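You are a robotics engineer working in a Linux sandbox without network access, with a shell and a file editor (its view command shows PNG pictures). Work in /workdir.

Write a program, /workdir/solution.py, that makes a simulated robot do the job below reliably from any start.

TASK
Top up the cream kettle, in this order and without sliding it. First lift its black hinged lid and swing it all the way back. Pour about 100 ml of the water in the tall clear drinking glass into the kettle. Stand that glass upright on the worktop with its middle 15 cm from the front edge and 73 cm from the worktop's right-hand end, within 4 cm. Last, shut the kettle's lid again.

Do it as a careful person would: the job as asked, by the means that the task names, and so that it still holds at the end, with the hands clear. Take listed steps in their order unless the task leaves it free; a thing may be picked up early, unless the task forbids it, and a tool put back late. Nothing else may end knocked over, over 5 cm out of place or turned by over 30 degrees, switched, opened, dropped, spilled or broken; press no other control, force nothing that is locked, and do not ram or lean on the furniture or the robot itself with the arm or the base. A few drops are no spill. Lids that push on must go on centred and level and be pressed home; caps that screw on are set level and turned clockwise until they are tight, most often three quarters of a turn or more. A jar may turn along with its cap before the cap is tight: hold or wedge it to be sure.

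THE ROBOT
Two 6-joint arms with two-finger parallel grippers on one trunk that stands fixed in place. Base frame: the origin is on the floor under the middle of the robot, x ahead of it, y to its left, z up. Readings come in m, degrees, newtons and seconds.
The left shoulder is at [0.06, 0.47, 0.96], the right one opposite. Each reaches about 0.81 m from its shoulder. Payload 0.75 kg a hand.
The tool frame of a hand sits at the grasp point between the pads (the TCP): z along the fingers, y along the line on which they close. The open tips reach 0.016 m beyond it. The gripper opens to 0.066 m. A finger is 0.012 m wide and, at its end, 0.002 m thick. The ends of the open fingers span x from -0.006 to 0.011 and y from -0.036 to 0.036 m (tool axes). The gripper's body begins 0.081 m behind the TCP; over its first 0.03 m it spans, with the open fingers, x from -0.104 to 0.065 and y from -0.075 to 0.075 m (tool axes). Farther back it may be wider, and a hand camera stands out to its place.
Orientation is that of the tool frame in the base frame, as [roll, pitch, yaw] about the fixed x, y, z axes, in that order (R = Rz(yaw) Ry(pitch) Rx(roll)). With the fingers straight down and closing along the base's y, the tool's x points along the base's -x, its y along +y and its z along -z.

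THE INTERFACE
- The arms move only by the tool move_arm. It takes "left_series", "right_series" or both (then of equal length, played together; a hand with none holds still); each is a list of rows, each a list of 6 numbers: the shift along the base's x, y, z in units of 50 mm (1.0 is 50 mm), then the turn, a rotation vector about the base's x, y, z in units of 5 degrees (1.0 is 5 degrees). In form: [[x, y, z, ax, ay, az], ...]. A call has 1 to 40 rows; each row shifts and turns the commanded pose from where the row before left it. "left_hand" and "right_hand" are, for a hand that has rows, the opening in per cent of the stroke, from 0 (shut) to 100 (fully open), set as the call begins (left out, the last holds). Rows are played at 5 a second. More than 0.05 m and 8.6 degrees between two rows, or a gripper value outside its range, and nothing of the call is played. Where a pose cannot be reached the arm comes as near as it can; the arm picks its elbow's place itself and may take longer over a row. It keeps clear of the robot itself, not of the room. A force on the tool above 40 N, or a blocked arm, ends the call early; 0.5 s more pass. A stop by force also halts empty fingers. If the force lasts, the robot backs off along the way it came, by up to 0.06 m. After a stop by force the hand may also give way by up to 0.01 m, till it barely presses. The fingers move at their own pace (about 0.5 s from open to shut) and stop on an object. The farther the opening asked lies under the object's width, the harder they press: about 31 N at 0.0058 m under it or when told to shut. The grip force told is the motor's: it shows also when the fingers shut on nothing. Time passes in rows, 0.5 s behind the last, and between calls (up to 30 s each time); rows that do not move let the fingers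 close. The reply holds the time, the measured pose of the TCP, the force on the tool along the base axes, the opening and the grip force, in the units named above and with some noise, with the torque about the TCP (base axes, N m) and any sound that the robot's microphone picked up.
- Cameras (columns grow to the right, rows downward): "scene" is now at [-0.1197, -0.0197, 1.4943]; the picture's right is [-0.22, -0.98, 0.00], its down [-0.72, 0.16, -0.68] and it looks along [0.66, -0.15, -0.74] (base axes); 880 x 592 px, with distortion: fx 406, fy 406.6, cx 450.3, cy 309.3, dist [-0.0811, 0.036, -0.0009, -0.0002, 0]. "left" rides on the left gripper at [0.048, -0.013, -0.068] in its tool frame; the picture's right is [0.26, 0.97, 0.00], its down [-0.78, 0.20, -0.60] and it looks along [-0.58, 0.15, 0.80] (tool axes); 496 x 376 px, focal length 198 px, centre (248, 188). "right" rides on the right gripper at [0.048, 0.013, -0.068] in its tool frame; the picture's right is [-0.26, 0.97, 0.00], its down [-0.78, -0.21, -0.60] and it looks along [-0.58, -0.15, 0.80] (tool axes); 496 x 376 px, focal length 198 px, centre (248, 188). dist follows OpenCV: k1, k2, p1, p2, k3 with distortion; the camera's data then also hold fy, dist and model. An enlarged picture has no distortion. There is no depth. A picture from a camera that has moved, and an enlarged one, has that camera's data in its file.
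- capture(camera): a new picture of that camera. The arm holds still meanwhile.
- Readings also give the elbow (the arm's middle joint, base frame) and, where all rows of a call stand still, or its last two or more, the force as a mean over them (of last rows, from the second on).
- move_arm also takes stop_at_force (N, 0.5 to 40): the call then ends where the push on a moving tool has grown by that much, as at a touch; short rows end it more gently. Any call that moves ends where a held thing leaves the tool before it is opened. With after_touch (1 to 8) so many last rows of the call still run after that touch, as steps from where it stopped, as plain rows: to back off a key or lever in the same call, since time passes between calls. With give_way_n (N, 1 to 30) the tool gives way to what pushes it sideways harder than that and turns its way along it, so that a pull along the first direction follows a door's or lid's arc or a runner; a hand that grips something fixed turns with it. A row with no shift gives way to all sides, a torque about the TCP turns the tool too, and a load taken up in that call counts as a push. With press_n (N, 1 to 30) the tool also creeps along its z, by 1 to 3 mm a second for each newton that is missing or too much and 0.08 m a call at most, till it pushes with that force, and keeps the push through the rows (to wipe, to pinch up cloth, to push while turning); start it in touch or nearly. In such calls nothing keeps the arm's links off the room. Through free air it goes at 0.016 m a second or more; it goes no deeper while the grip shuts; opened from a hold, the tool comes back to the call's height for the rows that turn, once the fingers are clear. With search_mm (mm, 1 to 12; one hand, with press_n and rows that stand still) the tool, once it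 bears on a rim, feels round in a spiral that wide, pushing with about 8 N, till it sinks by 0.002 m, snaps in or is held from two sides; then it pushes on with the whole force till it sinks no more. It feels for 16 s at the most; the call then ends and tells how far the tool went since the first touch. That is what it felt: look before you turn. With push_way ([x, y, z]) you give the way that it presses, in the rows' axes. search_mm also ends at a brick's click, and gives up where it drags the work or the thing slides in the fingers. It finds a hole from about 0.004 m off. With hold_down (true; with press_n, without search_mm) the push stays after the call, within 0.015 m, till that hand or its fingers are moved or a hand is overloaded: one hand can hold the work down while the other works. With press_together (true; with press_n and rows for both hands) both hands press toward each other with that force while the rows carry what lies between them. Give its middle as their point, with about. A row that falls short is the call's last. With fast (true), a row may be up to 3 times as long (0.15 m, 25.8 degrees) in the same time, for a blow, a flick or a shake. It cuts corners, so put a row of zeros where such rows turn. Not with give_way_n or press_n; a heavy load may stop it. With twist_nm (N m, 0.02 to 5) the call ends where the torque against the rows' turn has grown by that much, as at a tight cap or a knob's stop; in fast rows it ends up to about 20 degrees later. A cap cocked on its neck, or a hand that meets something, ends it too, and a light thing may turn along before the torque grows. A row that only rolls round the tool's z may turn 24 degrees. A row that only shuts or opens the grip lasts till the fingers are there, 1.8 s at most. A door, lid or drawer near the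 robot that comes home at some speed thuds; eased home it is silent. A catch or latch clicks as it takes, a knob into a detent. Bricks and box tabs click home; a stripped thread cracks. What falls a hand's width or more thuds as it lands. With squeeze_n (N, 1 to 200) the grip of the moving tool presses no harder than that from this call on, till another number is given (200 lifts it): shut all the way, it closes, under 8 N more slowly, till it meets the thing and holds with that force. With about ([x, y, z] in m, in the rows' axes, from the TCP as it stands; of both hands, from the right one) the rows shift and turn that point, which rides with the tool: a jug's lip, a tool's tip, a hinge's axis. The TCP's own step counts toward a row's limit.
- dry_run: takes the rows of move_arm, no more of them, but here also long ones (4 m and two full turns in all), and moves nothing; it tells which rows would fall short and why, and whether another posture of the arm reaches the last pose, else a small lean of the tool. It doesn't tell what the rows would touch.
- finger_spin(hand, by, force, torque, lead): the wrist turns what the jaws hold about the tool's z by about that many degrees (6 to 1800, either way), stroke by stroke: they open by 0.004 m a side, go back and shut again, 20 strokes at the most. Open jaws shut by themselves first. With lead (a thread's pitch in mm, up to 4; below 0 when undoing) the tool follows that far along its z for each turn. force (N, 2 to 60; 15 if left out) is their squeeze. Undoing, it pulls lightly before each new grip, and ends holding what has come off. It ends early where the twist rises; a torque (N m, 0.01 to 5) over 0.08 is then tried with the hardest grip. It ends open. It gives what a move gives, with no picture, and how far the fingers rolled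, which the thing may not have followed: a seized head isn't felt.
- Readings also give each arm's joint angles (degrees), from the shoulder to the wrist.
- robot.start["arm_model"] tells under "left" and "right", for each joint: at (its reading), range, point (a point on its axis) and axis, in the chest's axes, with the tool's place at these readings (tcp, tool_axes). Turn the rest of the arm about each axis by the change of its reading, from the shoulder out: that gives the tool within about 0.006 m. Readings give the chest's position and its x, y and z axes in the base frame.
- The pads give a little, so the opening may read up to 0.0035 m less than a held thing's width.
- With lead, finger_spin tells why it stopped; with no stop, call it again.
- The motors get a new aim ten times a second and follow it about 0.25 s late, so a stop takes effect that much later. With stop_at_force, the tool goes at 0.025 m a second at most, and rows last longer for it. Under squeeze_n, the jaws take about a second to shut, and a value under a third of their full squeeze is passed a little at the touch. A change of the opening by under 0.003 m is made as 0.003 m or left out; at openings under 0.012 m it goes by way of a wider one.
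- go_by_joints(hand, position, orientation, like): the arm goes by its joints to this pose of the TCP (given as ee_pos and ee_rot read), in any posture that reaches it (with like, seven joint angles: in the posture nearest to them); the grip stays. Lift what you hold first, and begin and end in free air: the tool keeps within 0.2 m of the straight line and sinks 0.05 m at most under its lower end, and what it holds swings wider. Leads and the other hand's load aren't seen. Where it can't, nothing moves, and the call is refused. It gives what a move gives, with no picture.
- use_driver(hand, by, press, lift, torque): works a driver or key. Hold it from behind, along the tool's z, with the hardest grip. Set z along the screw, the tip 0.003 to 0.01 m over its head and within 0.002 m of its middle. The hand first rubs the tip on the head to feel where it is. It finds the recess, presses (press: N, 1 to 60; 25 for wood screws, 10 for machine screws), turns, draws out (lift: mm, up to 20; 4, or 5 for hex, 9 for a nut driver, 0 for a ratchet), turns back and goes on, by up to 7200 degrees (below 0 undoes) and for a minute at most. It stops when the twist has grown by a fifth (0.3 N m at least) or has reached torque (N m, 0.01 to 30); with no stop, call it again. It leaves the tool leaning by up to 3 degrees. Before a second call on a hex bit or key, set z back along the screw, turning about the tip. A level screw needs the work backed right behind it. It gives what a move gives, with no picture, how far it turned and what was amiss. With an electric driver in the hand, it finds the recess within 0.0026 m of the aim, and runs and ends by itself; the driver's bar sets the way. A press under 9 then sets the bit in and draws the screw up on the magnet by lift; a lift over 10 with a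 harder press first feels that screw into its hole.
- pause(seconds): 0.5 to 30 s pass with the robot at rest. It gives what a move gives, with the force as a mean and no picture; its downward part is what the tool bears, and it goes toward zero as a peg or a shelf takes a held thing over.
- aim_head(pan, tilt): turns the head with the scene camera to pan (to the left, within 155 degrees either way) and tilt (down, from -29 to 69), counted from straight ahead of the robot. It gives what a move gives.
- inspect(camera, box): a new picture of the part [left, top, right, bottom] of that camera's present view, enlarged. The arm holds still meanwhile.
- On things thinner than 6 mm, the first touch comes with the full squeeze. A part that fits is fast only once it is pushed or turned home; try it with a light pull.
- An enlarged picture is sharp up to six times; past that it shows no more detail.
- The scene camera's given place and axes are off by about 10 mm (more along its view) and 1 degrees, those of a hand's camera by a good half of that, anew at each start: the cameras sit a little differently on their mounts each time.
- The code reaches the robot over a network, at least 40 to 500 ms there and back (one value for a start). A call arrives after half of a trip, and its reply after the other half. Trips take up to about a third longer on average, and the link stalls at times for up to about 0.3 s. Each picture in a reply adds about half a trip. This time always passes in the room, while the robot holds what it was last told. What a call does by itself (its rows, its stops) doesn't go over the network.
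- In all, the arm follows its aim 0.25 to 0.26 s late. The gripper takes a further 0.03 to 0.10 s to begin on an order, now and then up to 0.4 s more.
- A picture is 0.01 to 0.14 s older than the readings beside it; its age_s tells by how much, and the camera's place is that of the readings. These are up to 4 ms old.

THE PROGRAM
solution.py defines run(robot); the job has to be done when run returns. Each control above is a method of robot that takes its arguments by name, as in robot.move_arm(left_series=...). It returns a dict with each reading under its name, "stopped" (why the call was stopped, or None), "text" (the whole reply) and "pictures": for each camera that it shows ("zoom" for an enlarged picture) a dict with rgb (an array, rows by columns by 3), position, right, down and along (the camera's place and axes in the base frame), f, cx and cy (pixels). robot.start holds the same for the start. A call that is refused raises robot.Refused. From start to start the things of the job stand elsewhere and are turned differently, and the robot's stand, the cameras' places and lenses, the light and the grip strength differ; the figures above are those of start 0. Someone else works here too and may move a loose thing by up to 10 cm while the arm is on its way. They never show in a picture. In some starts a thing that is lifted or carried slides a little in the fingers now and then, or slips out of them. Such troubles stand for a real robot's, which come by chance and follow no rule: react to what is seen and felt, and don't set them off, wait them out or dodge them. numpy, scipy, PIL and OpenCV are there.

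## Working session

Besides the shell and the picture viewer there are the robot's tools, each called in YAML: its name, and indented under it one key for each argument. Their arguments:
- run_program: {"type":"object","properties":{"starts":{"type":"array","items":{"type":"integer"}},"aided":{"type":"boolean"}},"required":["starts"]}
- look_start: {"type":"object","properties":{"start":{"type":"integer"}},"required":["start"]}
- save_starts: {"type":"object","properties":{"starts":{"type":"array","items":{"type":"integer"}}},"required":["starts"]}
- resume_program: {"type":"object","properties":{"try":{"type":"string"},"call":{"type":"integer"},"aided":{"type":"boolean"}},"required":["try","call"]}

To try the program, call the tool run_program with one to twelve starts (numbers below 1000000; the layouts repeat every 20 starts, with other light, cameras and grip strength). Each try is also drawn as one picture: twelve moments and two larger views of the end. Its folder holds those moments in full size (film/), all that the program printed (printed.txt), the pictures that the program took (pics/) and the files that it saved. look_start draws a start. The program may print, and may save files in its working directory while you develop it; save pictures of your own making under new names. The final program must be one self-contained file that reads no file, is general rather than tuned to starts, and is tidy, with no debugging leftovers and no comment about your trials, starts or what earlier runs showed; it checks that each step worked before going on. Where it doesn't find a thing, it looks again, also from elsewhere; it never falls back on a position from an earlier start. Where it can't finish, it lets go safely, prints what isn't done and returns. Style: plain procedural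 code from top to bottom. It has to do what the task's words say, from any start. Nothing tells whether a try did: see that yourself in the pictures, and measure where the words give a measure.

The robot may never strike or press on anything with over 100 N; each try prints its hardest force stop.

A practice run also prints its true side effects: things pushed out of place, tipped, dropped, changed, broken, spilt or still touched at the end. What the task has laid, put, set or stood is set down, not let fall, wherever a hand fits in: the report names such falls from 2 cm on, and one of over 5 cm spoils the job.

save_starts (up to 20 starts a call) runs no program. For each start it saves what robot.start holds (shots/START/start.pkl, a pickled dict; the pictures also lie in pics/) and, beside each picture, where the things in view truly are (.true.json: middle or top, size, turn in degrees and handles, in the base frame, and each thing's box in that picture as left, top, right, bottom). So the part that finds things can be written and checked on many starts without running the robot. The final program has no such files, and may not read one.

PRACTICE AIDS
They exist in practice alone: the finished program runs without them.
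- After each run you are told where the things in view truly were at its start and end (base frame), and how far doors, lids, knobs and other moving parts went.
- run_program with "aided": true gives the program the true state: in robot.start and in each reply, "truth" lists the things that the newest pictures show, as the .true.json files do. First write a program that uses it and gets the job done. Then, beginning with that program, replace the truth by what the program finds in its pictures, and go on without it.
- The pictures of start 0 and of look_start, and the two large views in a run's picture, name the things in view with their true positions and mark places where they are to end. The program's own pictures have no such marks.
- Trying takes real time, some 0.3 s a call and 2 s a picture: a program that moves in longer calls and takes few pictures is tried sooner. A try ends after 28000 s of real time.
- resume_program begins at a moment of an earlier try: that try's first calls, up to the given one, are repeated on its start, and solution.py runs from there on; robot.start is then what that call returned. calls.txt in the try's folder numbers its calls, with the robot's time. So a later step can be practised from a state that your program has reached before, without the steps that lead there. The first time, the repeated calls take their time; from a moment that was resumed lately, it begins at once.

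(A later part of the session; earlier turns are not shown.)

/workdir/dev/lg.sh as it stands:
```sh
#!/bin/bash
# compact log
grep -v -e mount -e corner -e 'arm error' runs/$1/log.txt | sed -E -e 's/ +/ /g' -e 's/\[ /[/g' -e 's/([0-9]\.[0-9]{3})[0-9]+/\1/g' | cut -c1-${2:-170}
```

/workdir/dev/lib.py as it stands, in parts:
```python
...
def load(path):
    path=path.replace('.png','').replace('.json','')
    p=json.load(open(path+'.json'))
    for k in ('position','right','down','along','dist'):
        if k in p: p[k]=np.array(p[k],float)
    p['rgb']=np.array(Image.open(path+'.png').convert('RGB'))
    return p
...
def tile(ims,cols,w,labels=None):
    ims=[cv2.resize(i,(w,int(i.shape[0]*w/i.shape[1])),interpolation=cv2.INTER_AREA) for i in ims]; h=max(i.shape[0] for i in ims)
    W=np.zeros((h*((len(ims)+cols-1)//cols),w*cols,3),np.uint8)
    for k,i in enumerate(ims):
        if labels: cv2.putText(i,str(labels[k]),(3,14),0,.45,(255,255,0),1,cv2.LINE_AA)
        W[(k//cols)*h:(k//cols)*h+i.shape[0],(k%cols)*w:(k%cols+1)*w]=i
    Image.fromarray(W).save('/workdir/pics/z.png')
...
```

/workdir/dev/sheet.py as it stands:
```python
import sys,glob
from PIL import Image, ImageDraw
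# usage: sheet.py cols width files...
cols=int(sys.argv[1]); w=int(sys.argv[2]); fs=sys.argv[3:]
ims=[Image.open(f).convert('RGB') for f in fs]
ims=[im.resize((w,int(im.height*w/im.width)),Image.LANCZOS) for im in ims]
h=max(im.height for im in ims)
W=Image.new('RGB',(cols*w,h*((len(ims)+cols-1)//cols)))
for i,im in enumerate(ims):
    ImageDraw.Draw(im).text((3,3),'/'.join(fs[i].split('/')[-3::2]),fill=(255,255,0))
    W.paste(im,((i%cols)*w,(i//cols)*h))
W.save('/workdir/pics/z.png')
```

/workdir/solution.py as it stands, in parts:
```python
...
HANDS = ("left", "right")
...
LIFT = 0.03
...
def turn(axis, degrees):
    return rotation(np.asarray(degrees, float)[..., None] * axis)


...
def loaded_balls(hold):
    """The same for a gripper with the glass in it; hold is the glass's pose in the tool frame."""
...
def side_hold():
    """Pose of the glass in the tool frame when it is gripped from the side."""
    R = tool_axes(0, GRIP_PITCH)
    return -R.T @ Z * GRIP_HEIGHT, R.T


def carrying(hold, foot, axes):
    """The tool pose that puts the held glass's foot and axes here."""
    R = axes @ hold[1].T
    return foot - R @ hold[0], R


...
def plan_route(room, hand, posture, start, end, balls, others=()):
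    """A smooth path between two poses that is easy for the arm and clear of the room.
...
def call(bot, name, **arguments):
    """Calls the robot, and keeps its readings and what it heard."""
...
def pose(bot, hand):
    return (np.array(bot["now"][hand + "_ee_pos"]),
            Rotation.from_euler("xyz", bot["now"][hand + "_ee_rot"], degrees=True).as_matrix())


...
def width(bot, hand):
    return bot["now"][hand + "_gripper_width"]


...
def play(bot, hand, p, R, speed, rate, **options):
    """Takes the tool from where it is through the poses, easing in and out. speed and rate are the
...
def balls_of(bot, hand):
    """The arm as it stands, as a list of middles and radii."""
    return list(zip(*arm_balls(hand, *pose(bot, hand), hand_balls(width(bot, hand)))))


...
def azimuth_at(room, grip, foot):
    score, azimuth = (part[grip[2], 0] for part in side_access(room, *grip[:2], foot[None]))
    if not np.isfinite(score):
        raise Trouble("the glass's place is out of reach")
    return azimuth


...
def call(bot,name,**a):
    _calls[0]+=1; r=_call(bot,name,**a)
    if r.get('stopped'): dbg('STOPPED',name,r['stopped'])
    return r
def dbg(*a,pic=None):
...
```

View /workdir/pics/z.png

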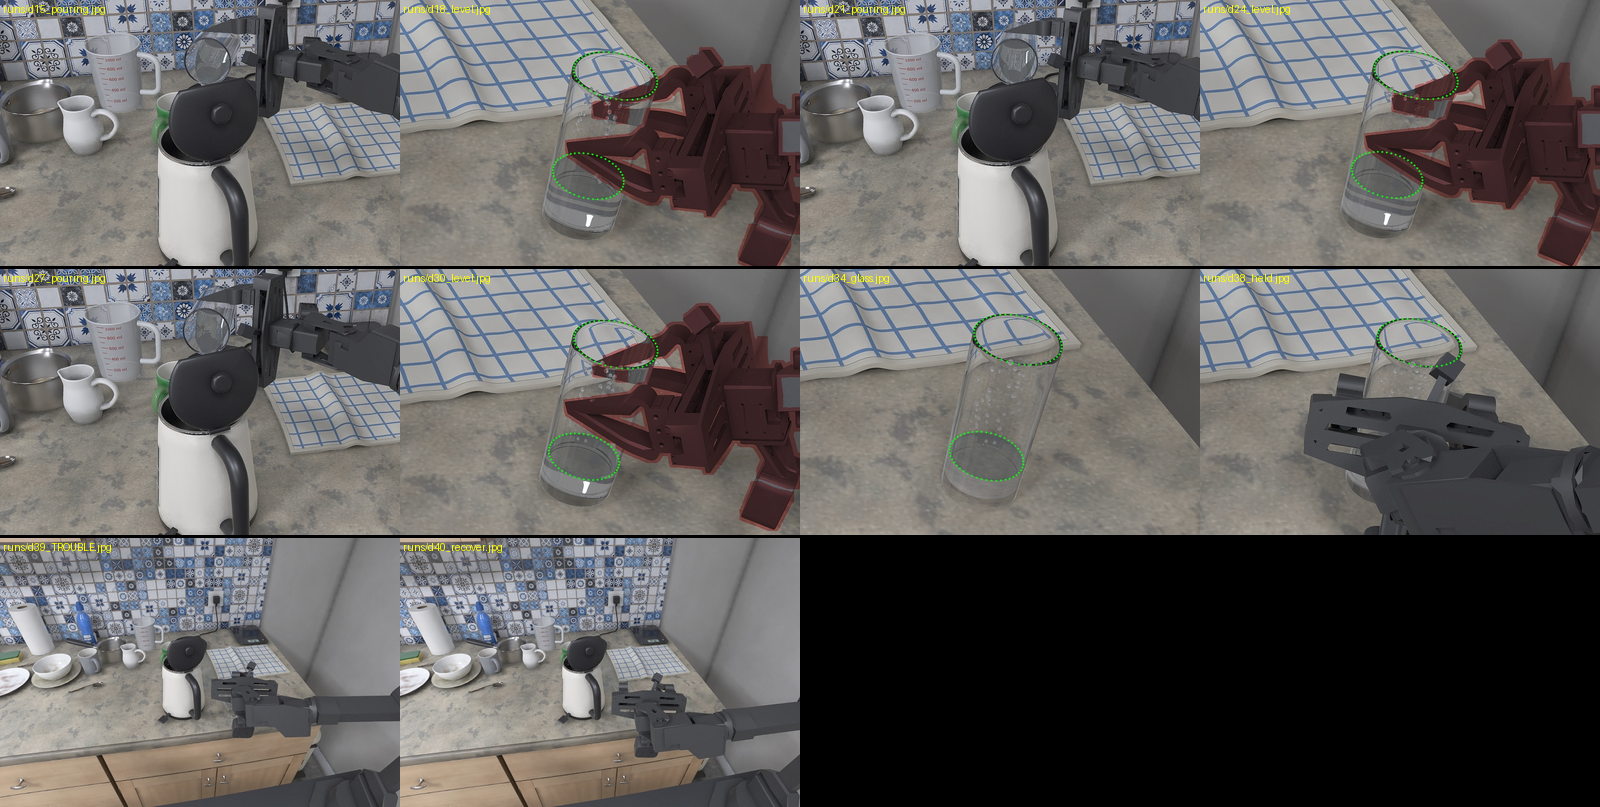

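```bash
cd /workdir; ls runs/020_start83/film; ls runs/020_start83/pics | tail -5; cat > dev/b5.py <<'EOF'
exec(open('/workdir/dev/lib.py').read())
ims=[]
for n in (18,24,30):
    cam,x,c=pickle.load(open(f'/workdir/runs/020_start83/d{n}.pkl','rb'))
    f=sorted(glob.glob(f'/workdir/runs/020_start83/pics/{c:03d}_*.png'))
    cam['rgb']=np.array(Image.open(f[0]).convert('RGB'))
    ims.append(np.clip(255*(cam['rgb'][200:560,280:640]/255)**.8,0,255).astype(np.uint8))
tile(ims,3,520)
EOF
python3 dev/b5.py
```

```text
00_0s.png
01_26s.png
02_62s.png
03_98s.png
04_163s.png
05_218s.png
06_251s.png
07_259s.png
08_272s.png
09_278s.png
10_288s.png
11_295s.png
238_zoom.png
239_zoom.json
239_zoom.png
240_scene.json
240_scene.pngTraceback (most recent call last):
  File "/workdir/dev/b5.py", line 6, in <module>
    cam['rgb']=np.array(Image.open(f[0]).convert('RGB'))
                                   ~^^^
IndexError: list index out of range
```

View /workdir/runs/020_start83/film.png

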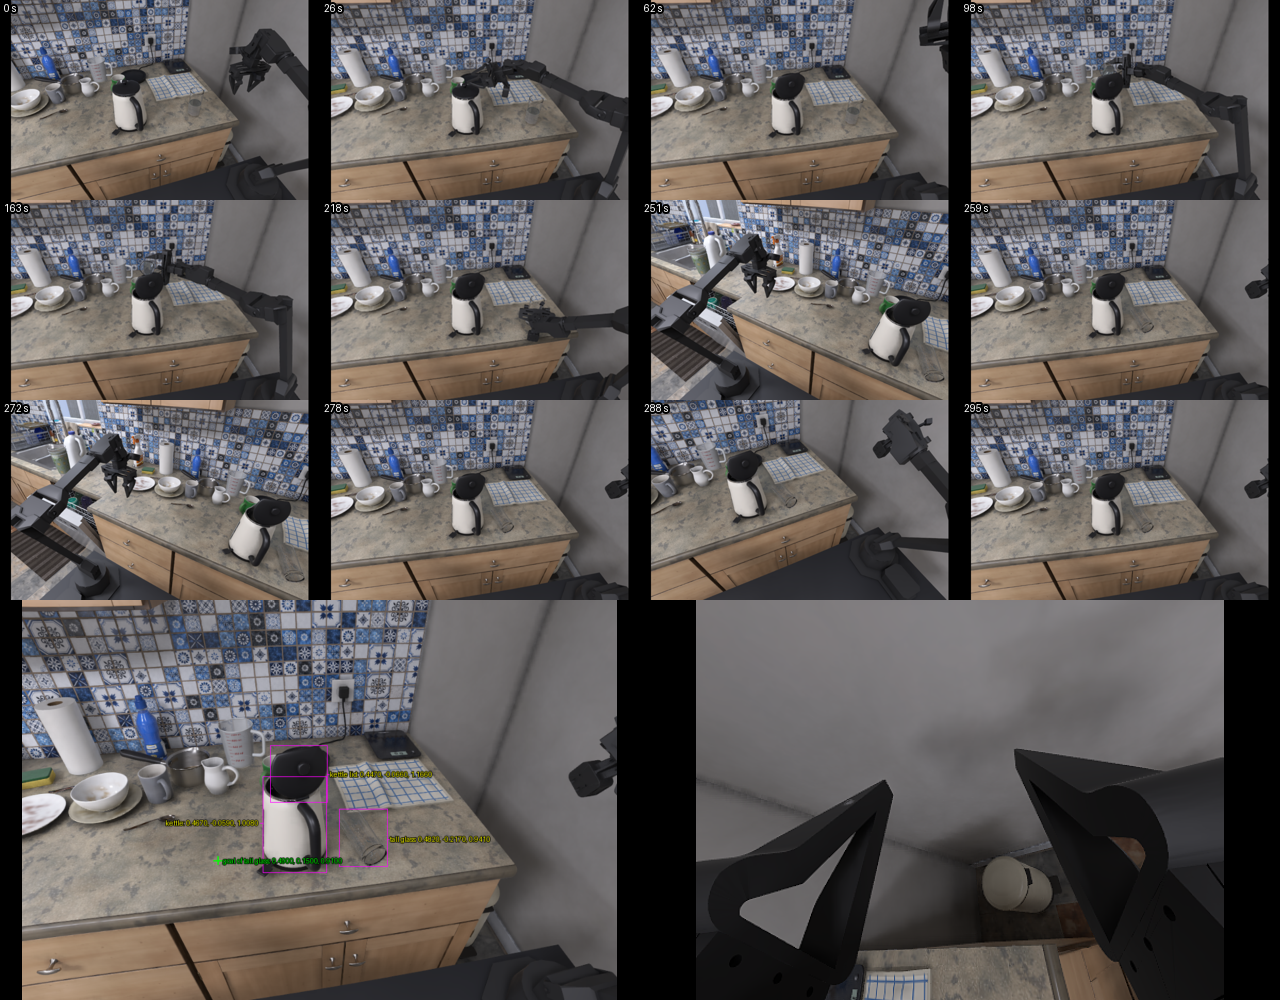

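```bash
cd /workdir; cat > dev/x_slip.py <<'EOF'

def run(robot):
    bot = {"robot": robot, "now": robot.start, "heard": "", "head": np.zeros(6), "grip": ('right', -1, 0), "play": {hand: np.zeros(6) for hand in HANDS}}
    hand = 'right'
    room = dict(kettle=np.array([.499, -.05, .91]), yaw=-163.2, lid=82, edge=.34, end=-.58, glass=None)
    hold = side_hold(); foot = np.array([.416, .13, .91])
    axes = turn(Z, azimuth_at(room, bot["grip"], foot))
    p, R = plan_route(room, hand, 0, pose(bot, hand), carrying(hold, foot + Z * LIFT, axes), loaded_balls(hold), balls_of(bot, 'left'))
    print((p + R @ hold[0])[::6].round(3).tolist())
    def shot(): dbg('s', bot['now']['clock'], pose(bot, hand)[0], width(bot, hand), bot['now']['right_grasp_force'], bot['heard'], pic=(call(bot, "capture", camera=hand)["pictures"][hand], None, None))
    shot()
    for _ in range(WAIT):
        call(bot, 'pause', seconds=2); shot()
    for k in range(1, 58, 4):
        st = play(bot, hand, p[k:k + 4], R[k:k + 4], .022, 6); shot()
        if st: print(bot['now']['text'][:600]); break
WAIT = 3
EOF
cat src/[a-z]_*.py dev/x_slip.py > solution.py
```

```text
(no output)
```

resume_program:
  try: "020_start83"
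  call: 117

```text
start 83: the program ran to its end; ended at 260 s after 37 calls; force stops 0; side effects: shelf highball glass is still touched; picture: runs/021_start83/film.png
truly, at the start (base frame, m): kettle lid middle [0.498, -0.052, 1.109], turned to -0.0 degrees (shut 0.0, open 82.0); tall glass middle [0.461, -0.372, 0.985], turned -24.0 degrees; kettle middle [0.471, -0.059, 1.008], turned -165.0 degrees; deep worktop top [0.72, 0.12, 0.91], turned -90.0 degrees
truly, at the end (base frame, m): kettle lid middle [0.447, -0.066, 1.166], turned to 81.8 degrees (shut 0.0, open 82.0); tall glass middle [0.382, 0.103, 0.99], turned 45.0 degrees; kettle middle [0.467, -0.059, 1.008], turned -163.0 degrees; deep worktop top [0.72, 0.12, 0.91], turned -90.0 degrees; dirty teaspoon middle [0.65, 0.34, 0.917], turned -78.0 degrees; milk jug middle [0.785, 0.145, 0.96], turned -110.0 degrees; tea mug middle [0.765, -0.01, 0.957], turned 140.0 degrees; dirty mug middle [0.765, 0.325, 0.957], turned -140.0 degrees
truly, parts that move: kettle lid turns from 0 (shut) to 82 (open) degrees: -0 at the start, -0 to 82 on the way, 81.8 at the end; kettle switch turns from 0 (shut) to 14 (open) degrees: -0 at the start, -0 to -0 on the way, 0 at the end; tea drawer slides from 0 (shut) to 400 (open) mm: 0 at the start, 0 to 0 on the way, 0 at the end
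[[0.467, -0.377, 0.944], [0.429, -0.318, 0.946], [0.385, -0.266, 0.958], [0.342, -0.219, 0.976], [0.303, -0.176, 0.996], [0.274, -0.133, 1.014], [0.259, -0.089, 1.026], [0.262, -0.042, 1.027], [0.289, 0.011, 1.015], [0.345, 0.072, 0.983]]
```

```bash
cd /workdir; cut -c1-120 runs/021_start83/log.txt; python3 dev/sheet.py 5 320 runs/021_start83/d*.jpg
```

```text
[1] d01 s 219.8 [ 0.4652 -0.3769  1.0344] 0.06 32.9 
[3] d02 s 223.5 [ 0.466  -0.3761  1.0362] 0.06 32.2 
[5] d03 s 226.5 [ 0.4661 -0.376   1.0373] 0.06 32.3 
[7] d04 s 229.4 [ 0.4665 -0.3761  1.0383] 0.06 32.6 
[9] d05 s 231.6 [ 0.4393 -0.3387  1.0395] 0.06 32.9 
[11] d06 s 233.8 [ 0.4127 -0.2977  1.041 ] 0.06 32.1 
[13] d07 s 235.5 [ 0.3862 -0.269   1.0488] 0.06 31.9 
[15] d08 s 237.7 [ 0.3548 -0.2329  1.0588] 0.06 32.9 
[17] d09 s 240.0 [ 0.3277 -0.2028  1.0724] 0.058 33.4 
[19] d10 s 241.7 [ 0.3033 -0.1758  1.0854] 0.058 33.0 
[21] d11 s 243.5 [ 0.2807 -0.147   1.0971] 0.058 32.7 
[23] d12 s 245.3 [ 0.2667 -0.1194  1.1088] 0.058 33.1 
[25] d13 s 247.1 [ 0.2573 -0.088   1.1165] 0.058 32.7 
[27] d14 s 248.8 [ 0.2586 -0.0593  1.117 ] 0.058 33.0 
[29] d15 s 250.6 [ 0.2666 -0.0269  1.1157] 0.058 33.7 
[31] d16 s 252.8 [0.2899 0.0106 1.1025] 0.058 32.9 
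[33] d17 s 255.0 [0.322  0.0516 1.0861] 0.058 33.0 
[35] d18 s 257.3 [0.3733 0.0912 1.0688] 0.058 32.9 
[37] d19 s 259.7 [0.419  0.1283 1.0659] 0.058 32.5 
```

View /workdir/pics/z.png

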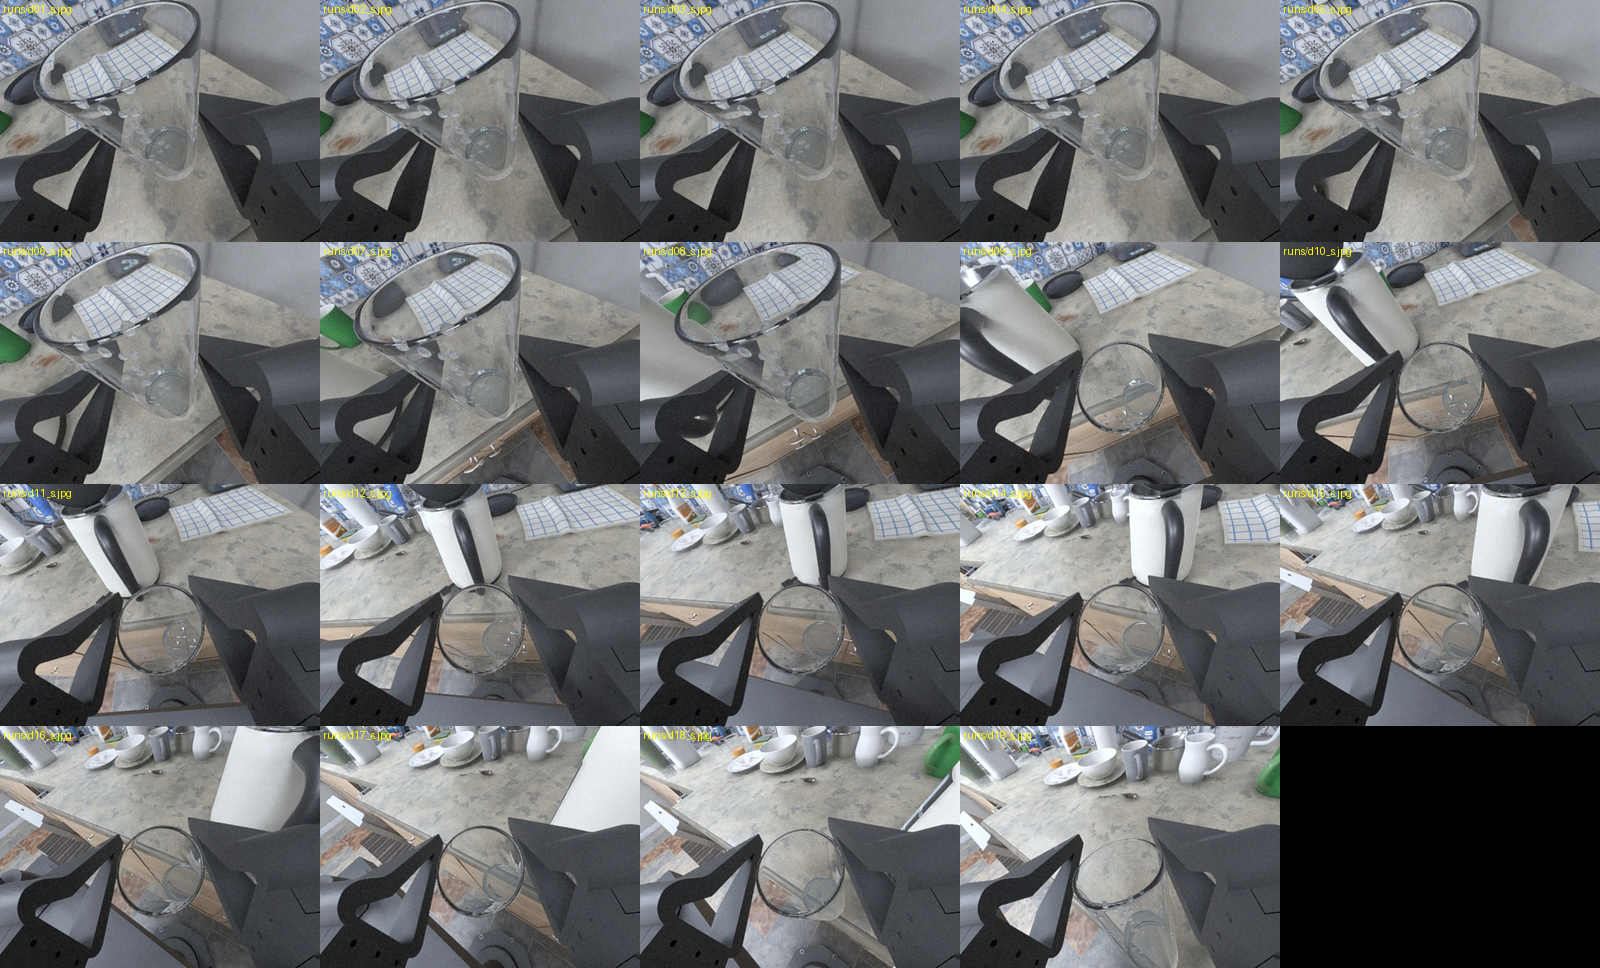

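```bash
cd /workdir; dev/lg.sh 020_start86 | grep -e 'glass look' -e TROUBLE -e plan | head -8; echo; dev/lg.sh 020_start80 | grep -e 'glass look' -e TROUBLE -e plan -e level -e poured -e tilt -e down; echo;  dev/lg.sh 020_start87 | grep -e 'knob' -e TROUBLE -e plan -e level -e poured -e tilt -e down -e ' kettle \[' -e STOPPED| cut -c1-130
```

```text
[43] carry plan ('right', 1, 1) 16.975 pour 16.975 [0.516 -0.27 0.91 ] 18.831 18.831
[47] d09 glass look right 0.188 0.562 [-0.021 -0.004 0.024] [2.714 -3.119 -0.000] 0.08
[48] d10 TROUBLE the glass is not where it was
[57] carry plan ('right', 1, 1) 16.973 pour 16.973 [0.516 -0.27 0.91 ] 18.831 18.831
[60] d14 glass look right 0.188 0.5 [-0.010 -0.000 0.015] [4.637 4.135 0.000] 0.081
[61] d15 TROUBLE the glass is not where it was
[70] carry plan ('right', 1, 1) 16.976 pour 16.976 [0.516 -0.27 0.91 ] 18.831 18.831
[73] d19 glass look right 0.354 0.375 [-0.008 0.001 0.010] [4.361 5.241 -0. ] 0.08

[10] STEP poured 0.0 lid 0 to goal [0.006 -0.399 0. ]
[43] STEP poured 0.007 lid 82.0 to goal [0.006 -0.399 0. ]
[43] carry plan ('right', 1, 1) 18.09 pour 18.09 [0.446 -0.25 0.91 ] 18.831 18.831
[47] d09 glass look right 0.667 0.188 [-0.008 0.006 -0.003] [-0.057 1.301 -0.001] 0.077
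[48] d10 TROUBLE the glass is not where it was
[57] STEP poured 0.037 lid 82.0 to goal [0.006 -0.399 0. ]
[57] carry plan ('right', 1, 1) 18.09 pour 18.09 [0.446 -0.25 0.91 ] 18.831 18.831
[60] d14 glass look right 0.771 0.375 [-0.009 0.005 -0.000] [-1.365 0.364 0. ] 0.077
[63] d15 glass look right 0.156 0.688 [-0.008 0.005 0.000] [-1.083 0.098 0.000] 0.076
[65] d16 glass look right 0.156 0.667 [-0.008 0.006 0.001 ] [-0.839 -0.261 0.000] 0.077
[70] pour plan 19.546 [62.687 1. 10.095 0.009 0.005 0.047 0.042 0.067 0.099]
[77] tilt 80.007 reached 79.827 [0.000 0.001 0.002] 
[82] d23 level 0.276 likely 60.79 seen 76.669
[82] poured 95.482 lag 0.0
[82] carry plan ('right', 1, 1) 8.438 pour -inf [0.346 0.19 0.91 ] 18.831 9.791
[88] down [0.000 0.000 0.006] [-9.5, -16.2, -4.1]
[95] STEP poured 89.037 lid 82.0 to goal [-0.103 0.033 0. ]
[95] carry plan ('left', 1, 0) 18.506 pour -inf [0.441 0.15 0.91 ] 18.831 18.831
[99] d28 glass look left 0.604 0.583 [-0.003 -0.004 -0.010] [3.005 -0.000 0. ] 0.111
[103] d29 glass look left 0.104 0.729 [-0.006 -0.002 -0.008] [3.003 0.032 -0. ] 0.111
[105] d30 glass look left 0.25 0.75 [-0.006 -0.002 -0.008] [3.133 -0.157 -0.000] 0.111
[116] down [0. -0.000 -0.000] [-1.9, 0.5, -1.7]
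[123] STEP poured 87.706 lid 82.0 to goal [0.000 -0.000 0. ]
[132] STEP poured 87.614 lid 0 to goal [0.000 -0.000 0. ]

[8] d01 kettle [0.326 -0.095 1.105 92.286 0.066 0.201 0. ] [(0.821), (0.513)]
[10] STEP poured 0.0 lid 0 to goal [-0.022 -0.433 0. ]
[14] d03 knob look left 45.0 0.68 [-0.031 -0.012 0.004] [0.043 -3.100 -0.000] [81.1 11.7 92.3 -111.7 50.4 -28.4]
[16] d04 knob look left 30.0 0.393 [-0.024 -0.009 0.015] [-0.114 -0.49 -0.000] [84.7 14.1 83.9 -96.9 49.3 -56.9]
[18] d05 knob look left 15.0 0.408 [-0.017 -0.015 0.008] [-1.086 0.098 -2.835] [85. 18. 73.7 -78.5 52. -85.3]
[20] d06 knob look left 0.0 0.606 [-0.017 -0.011 0.016] [-0.017 -2.741 -4.042] [85.3 23.5 62.4 -65. 59.3 -110. ]
[22] knob grip 0.021 [0.065 1.514 0.088] [-30.773 20. 0.002 ]
[40] d07 kettle [0.327 -0.092 1.105 94.599 0.206 -0.047 0. ] [(0.615), (0.555)]
[42] STEP poured 0.135 lid 0 to goal [-0.022 -0.433 0. ]
[45] d09 knob look left 45.0 0.16 [-0.025 -0.007 0.006] [0.284 -1.080 -0.000] [80.5 10.4 93.6 -113.7 50.8 -28. ]
[47] d10 knob look left 30.0 0.451 [-0.024 -0.013 0.009] [0.675 -1.741 -0.705] [80.5 12.7 86. -96.2 45.7 -55.5]
[49] d11 knob look left 15.0 0.626 [-0.019 -0.013 0.012] [0.655 -2.704 -4.893] [80.7 16.2 76.1 -77.3 47.7 -84.5]
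[51] d12 knob look left 0.0 0.625 [-0.016 -0.010 0.016] [-0.027 -2.613 -4.610] [82.4 20.7 64.5 -63.4 51.5 -112.4]
[54] knob grip 0.022 [0.838 2.987 -0.784 ] [-30.532 20. 0.002]
[72] d13 kettle [0.331 -0.087 1.105 94.076 0.212 -0.050 0. ] [(0.629), (0.554)]
[74] STEP poured 0.148 lid 0 to goal [-0.022 -0.433 0. ]
[77] d15 knob look left 45.0 0.24 [-0.031 -0.012 0.004] [0.603 -3.242 -0.010] [79.7 9.6 94.5 -113.3 50.1 -27.5]
[79] d16 knob look left 30.0 0.443 [-0.022 -0.012 0.012] [1.325 -0.568 -1.006] [80.2 11.9 86.6 -95.8 45.4 -55.6]
[81] d17 knob look left 15.0 0.549 [-0.017 -0.010 0.013] [0.385 -1.243 -5.458] [80.3 15.5 76.9 -76.9 47.2 -84.6]
[83] d18 knob look left 0.0 0.552 [-0.014 -0.012 0.016] [0.697 -1.608 -3.294] [80.5 20.8 65.6 -62.6 54.8 -109.8]
[84] d19 TROUBLE the kettle is not where it was
[91] d21 kettle [0.332 -0.087 1.105 94.159 0.036 0.187 0. ] [(0.827), (0.379)]
[93] STEP poured 0.037 lid 0 to goal [-0.022 -0.433 0. ]
[97] d23 knob look left 45.0 0.66 [-0.030 -0.017 0.009] [3.051 -2.541 0.012] [80.8 10.5 94.1 -113.1 51.3 -27.4]
[99] d24 knob look left 30.0 0.309 [-0.023 -0.009 0.016] [-0.32 -0.269 -0.013] [84. 13.9 82.5 -93.6 48.5 -62.2]
[101] d25 knob look left 15.0 0.412 [-0.015 -0.013 0.01 ] [-1.305 0.09 -3.575] [84.4 17.4 72.4 -75.3 51.6 -91. ]
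[103] d26 knob look left 0.0 0.655 [-0.015 -0.009 0.018 ] [-0.623 -1.903 -4.843] [84.5 23.6 59.9 -62.1 59.4 -115.3]
[105] knob grip 0.021 [-1.477 1.236 -0.225] [-29.962 20. 0.002 ]
[123] d27 kettle [0.333 -0.084 1.104 97.162 0.165 -0.071 0. ] [(0.602), (0.565)]
[125] STEP poured 0.117 lid 0 to goal [-0.022 -0.433 0. ]
[128] d29 knob look left 45.0 0.26 [-0.027 -0.016 0.002] [0.498 -0.129 -0.335] [81.2 11.2 91.3 -108.5 54.3 -31.7]
[130] d30 knob look left 30.0 0.657 [-0.027 -0.016 0.010] [1.552 -3.409 0.058] [81.3 13.9 83.7 -93.5 50.7 -57.1]
[132] d31 knob look left 15.0 0.381 [-0.013 -0.013 0.007] [-2.027 0.981 -2.985] [85.1 20.7 68.2 -77.6 57.4 -88.1]
[134] d32 knob look left 0.0 0.618 [-0.016 -0.010 0.017] [-0.289 -2.687 -4.095] [85.1 26.2 56.5 -65.4 64.5 -111.2]
[136] knob grip 0.021 [-0.183 0.921 0.395] [-25.74 20. 0.002]
[154] d33 kettle [0.335 -0.080 1.104 97.606 0.048 -0.011 82.829] [(0.596), (0.818)]
[156] STEP poured 0.138 lid 82.0 to goal [-0.022 -0.433 0. ]
[156] carry plan ('right', 1, 0) 17.886 pour 17.886 [0.374 -0.29 0.91 ] 18.831 18.831
[169] pour plan 16.831 [92.998 -0.367 -11.090 0.007 0.002 0.062 0.014 0.066 0.132]
[176] tilt 79.52 reached 79.952 [0. 0.001 0.002] 
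[181] d44 level 0.727 likely 59.732 seen 71.199
[181] poured 89.192 lag 1.334
[181] carry plan ('right', 1, 0) 3.536 pour -inf [0.374 -0.29 0.91 ] 18.831 18.831
[187] STOPPED move_arm stopped in row 6 (right hand): the force on the tool changed by as much as was asked; the commanded pose no
[187] down [0.001 0.000 -0.001] [-2.0, 1.1, -1.7]
[192] d47 kettle [0.335 -0.080 1.104 97.686 0.057 -0.011 82.748] [(0.589), (0.823)]
[194] STEP poured 88.309 lid 82.0 to goal [-0.015 -0.438 0. ]
[194] carry plan ('right', -1, 0) 9.546 pour -inf [0.294 0.15 0.91 ] 17.831 16.783
[212] down [0.000 0.001 0.001] [-0.3, -6.0, 5.6]
[217] d55 kettle [0.335 -0.080 1.104 97.736 0.051 -0.010 82.744] [(0.596), (0.823)]
[219] STEP poured 91.775 lid 82.0 to goal [-0.091 0.002 0. ]
[219] carry plan ('left', 1, 0) 18.556 pour -inf [0.389 0.15 0.91 ] 18.831 18.831
[239] STOPPED move_arm stopped in row 7 (left hand): the force on the tool changed by as much as was asked; the commanded pose now
[239] down [0.000 -0.001 -0.000] [-0.9, 1.8, -1.0]
[244] d63 kettle [0.335 -0.080 1.104 97.681 0.058 -0.014 82.754 ] [(0.589), (0.818)]
[246] STEP poured 89.92 lid 82.0 to goal [0.003 -0.000 0. ]
[254] d66 kettle [0.335 -0.081 1.105 98.158 0.086 0.205 0. ] [(0.841), (0.497)]
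[256] STEP poured 90.059 lid 0 to goal [0.003 -0.000 0. ]
```

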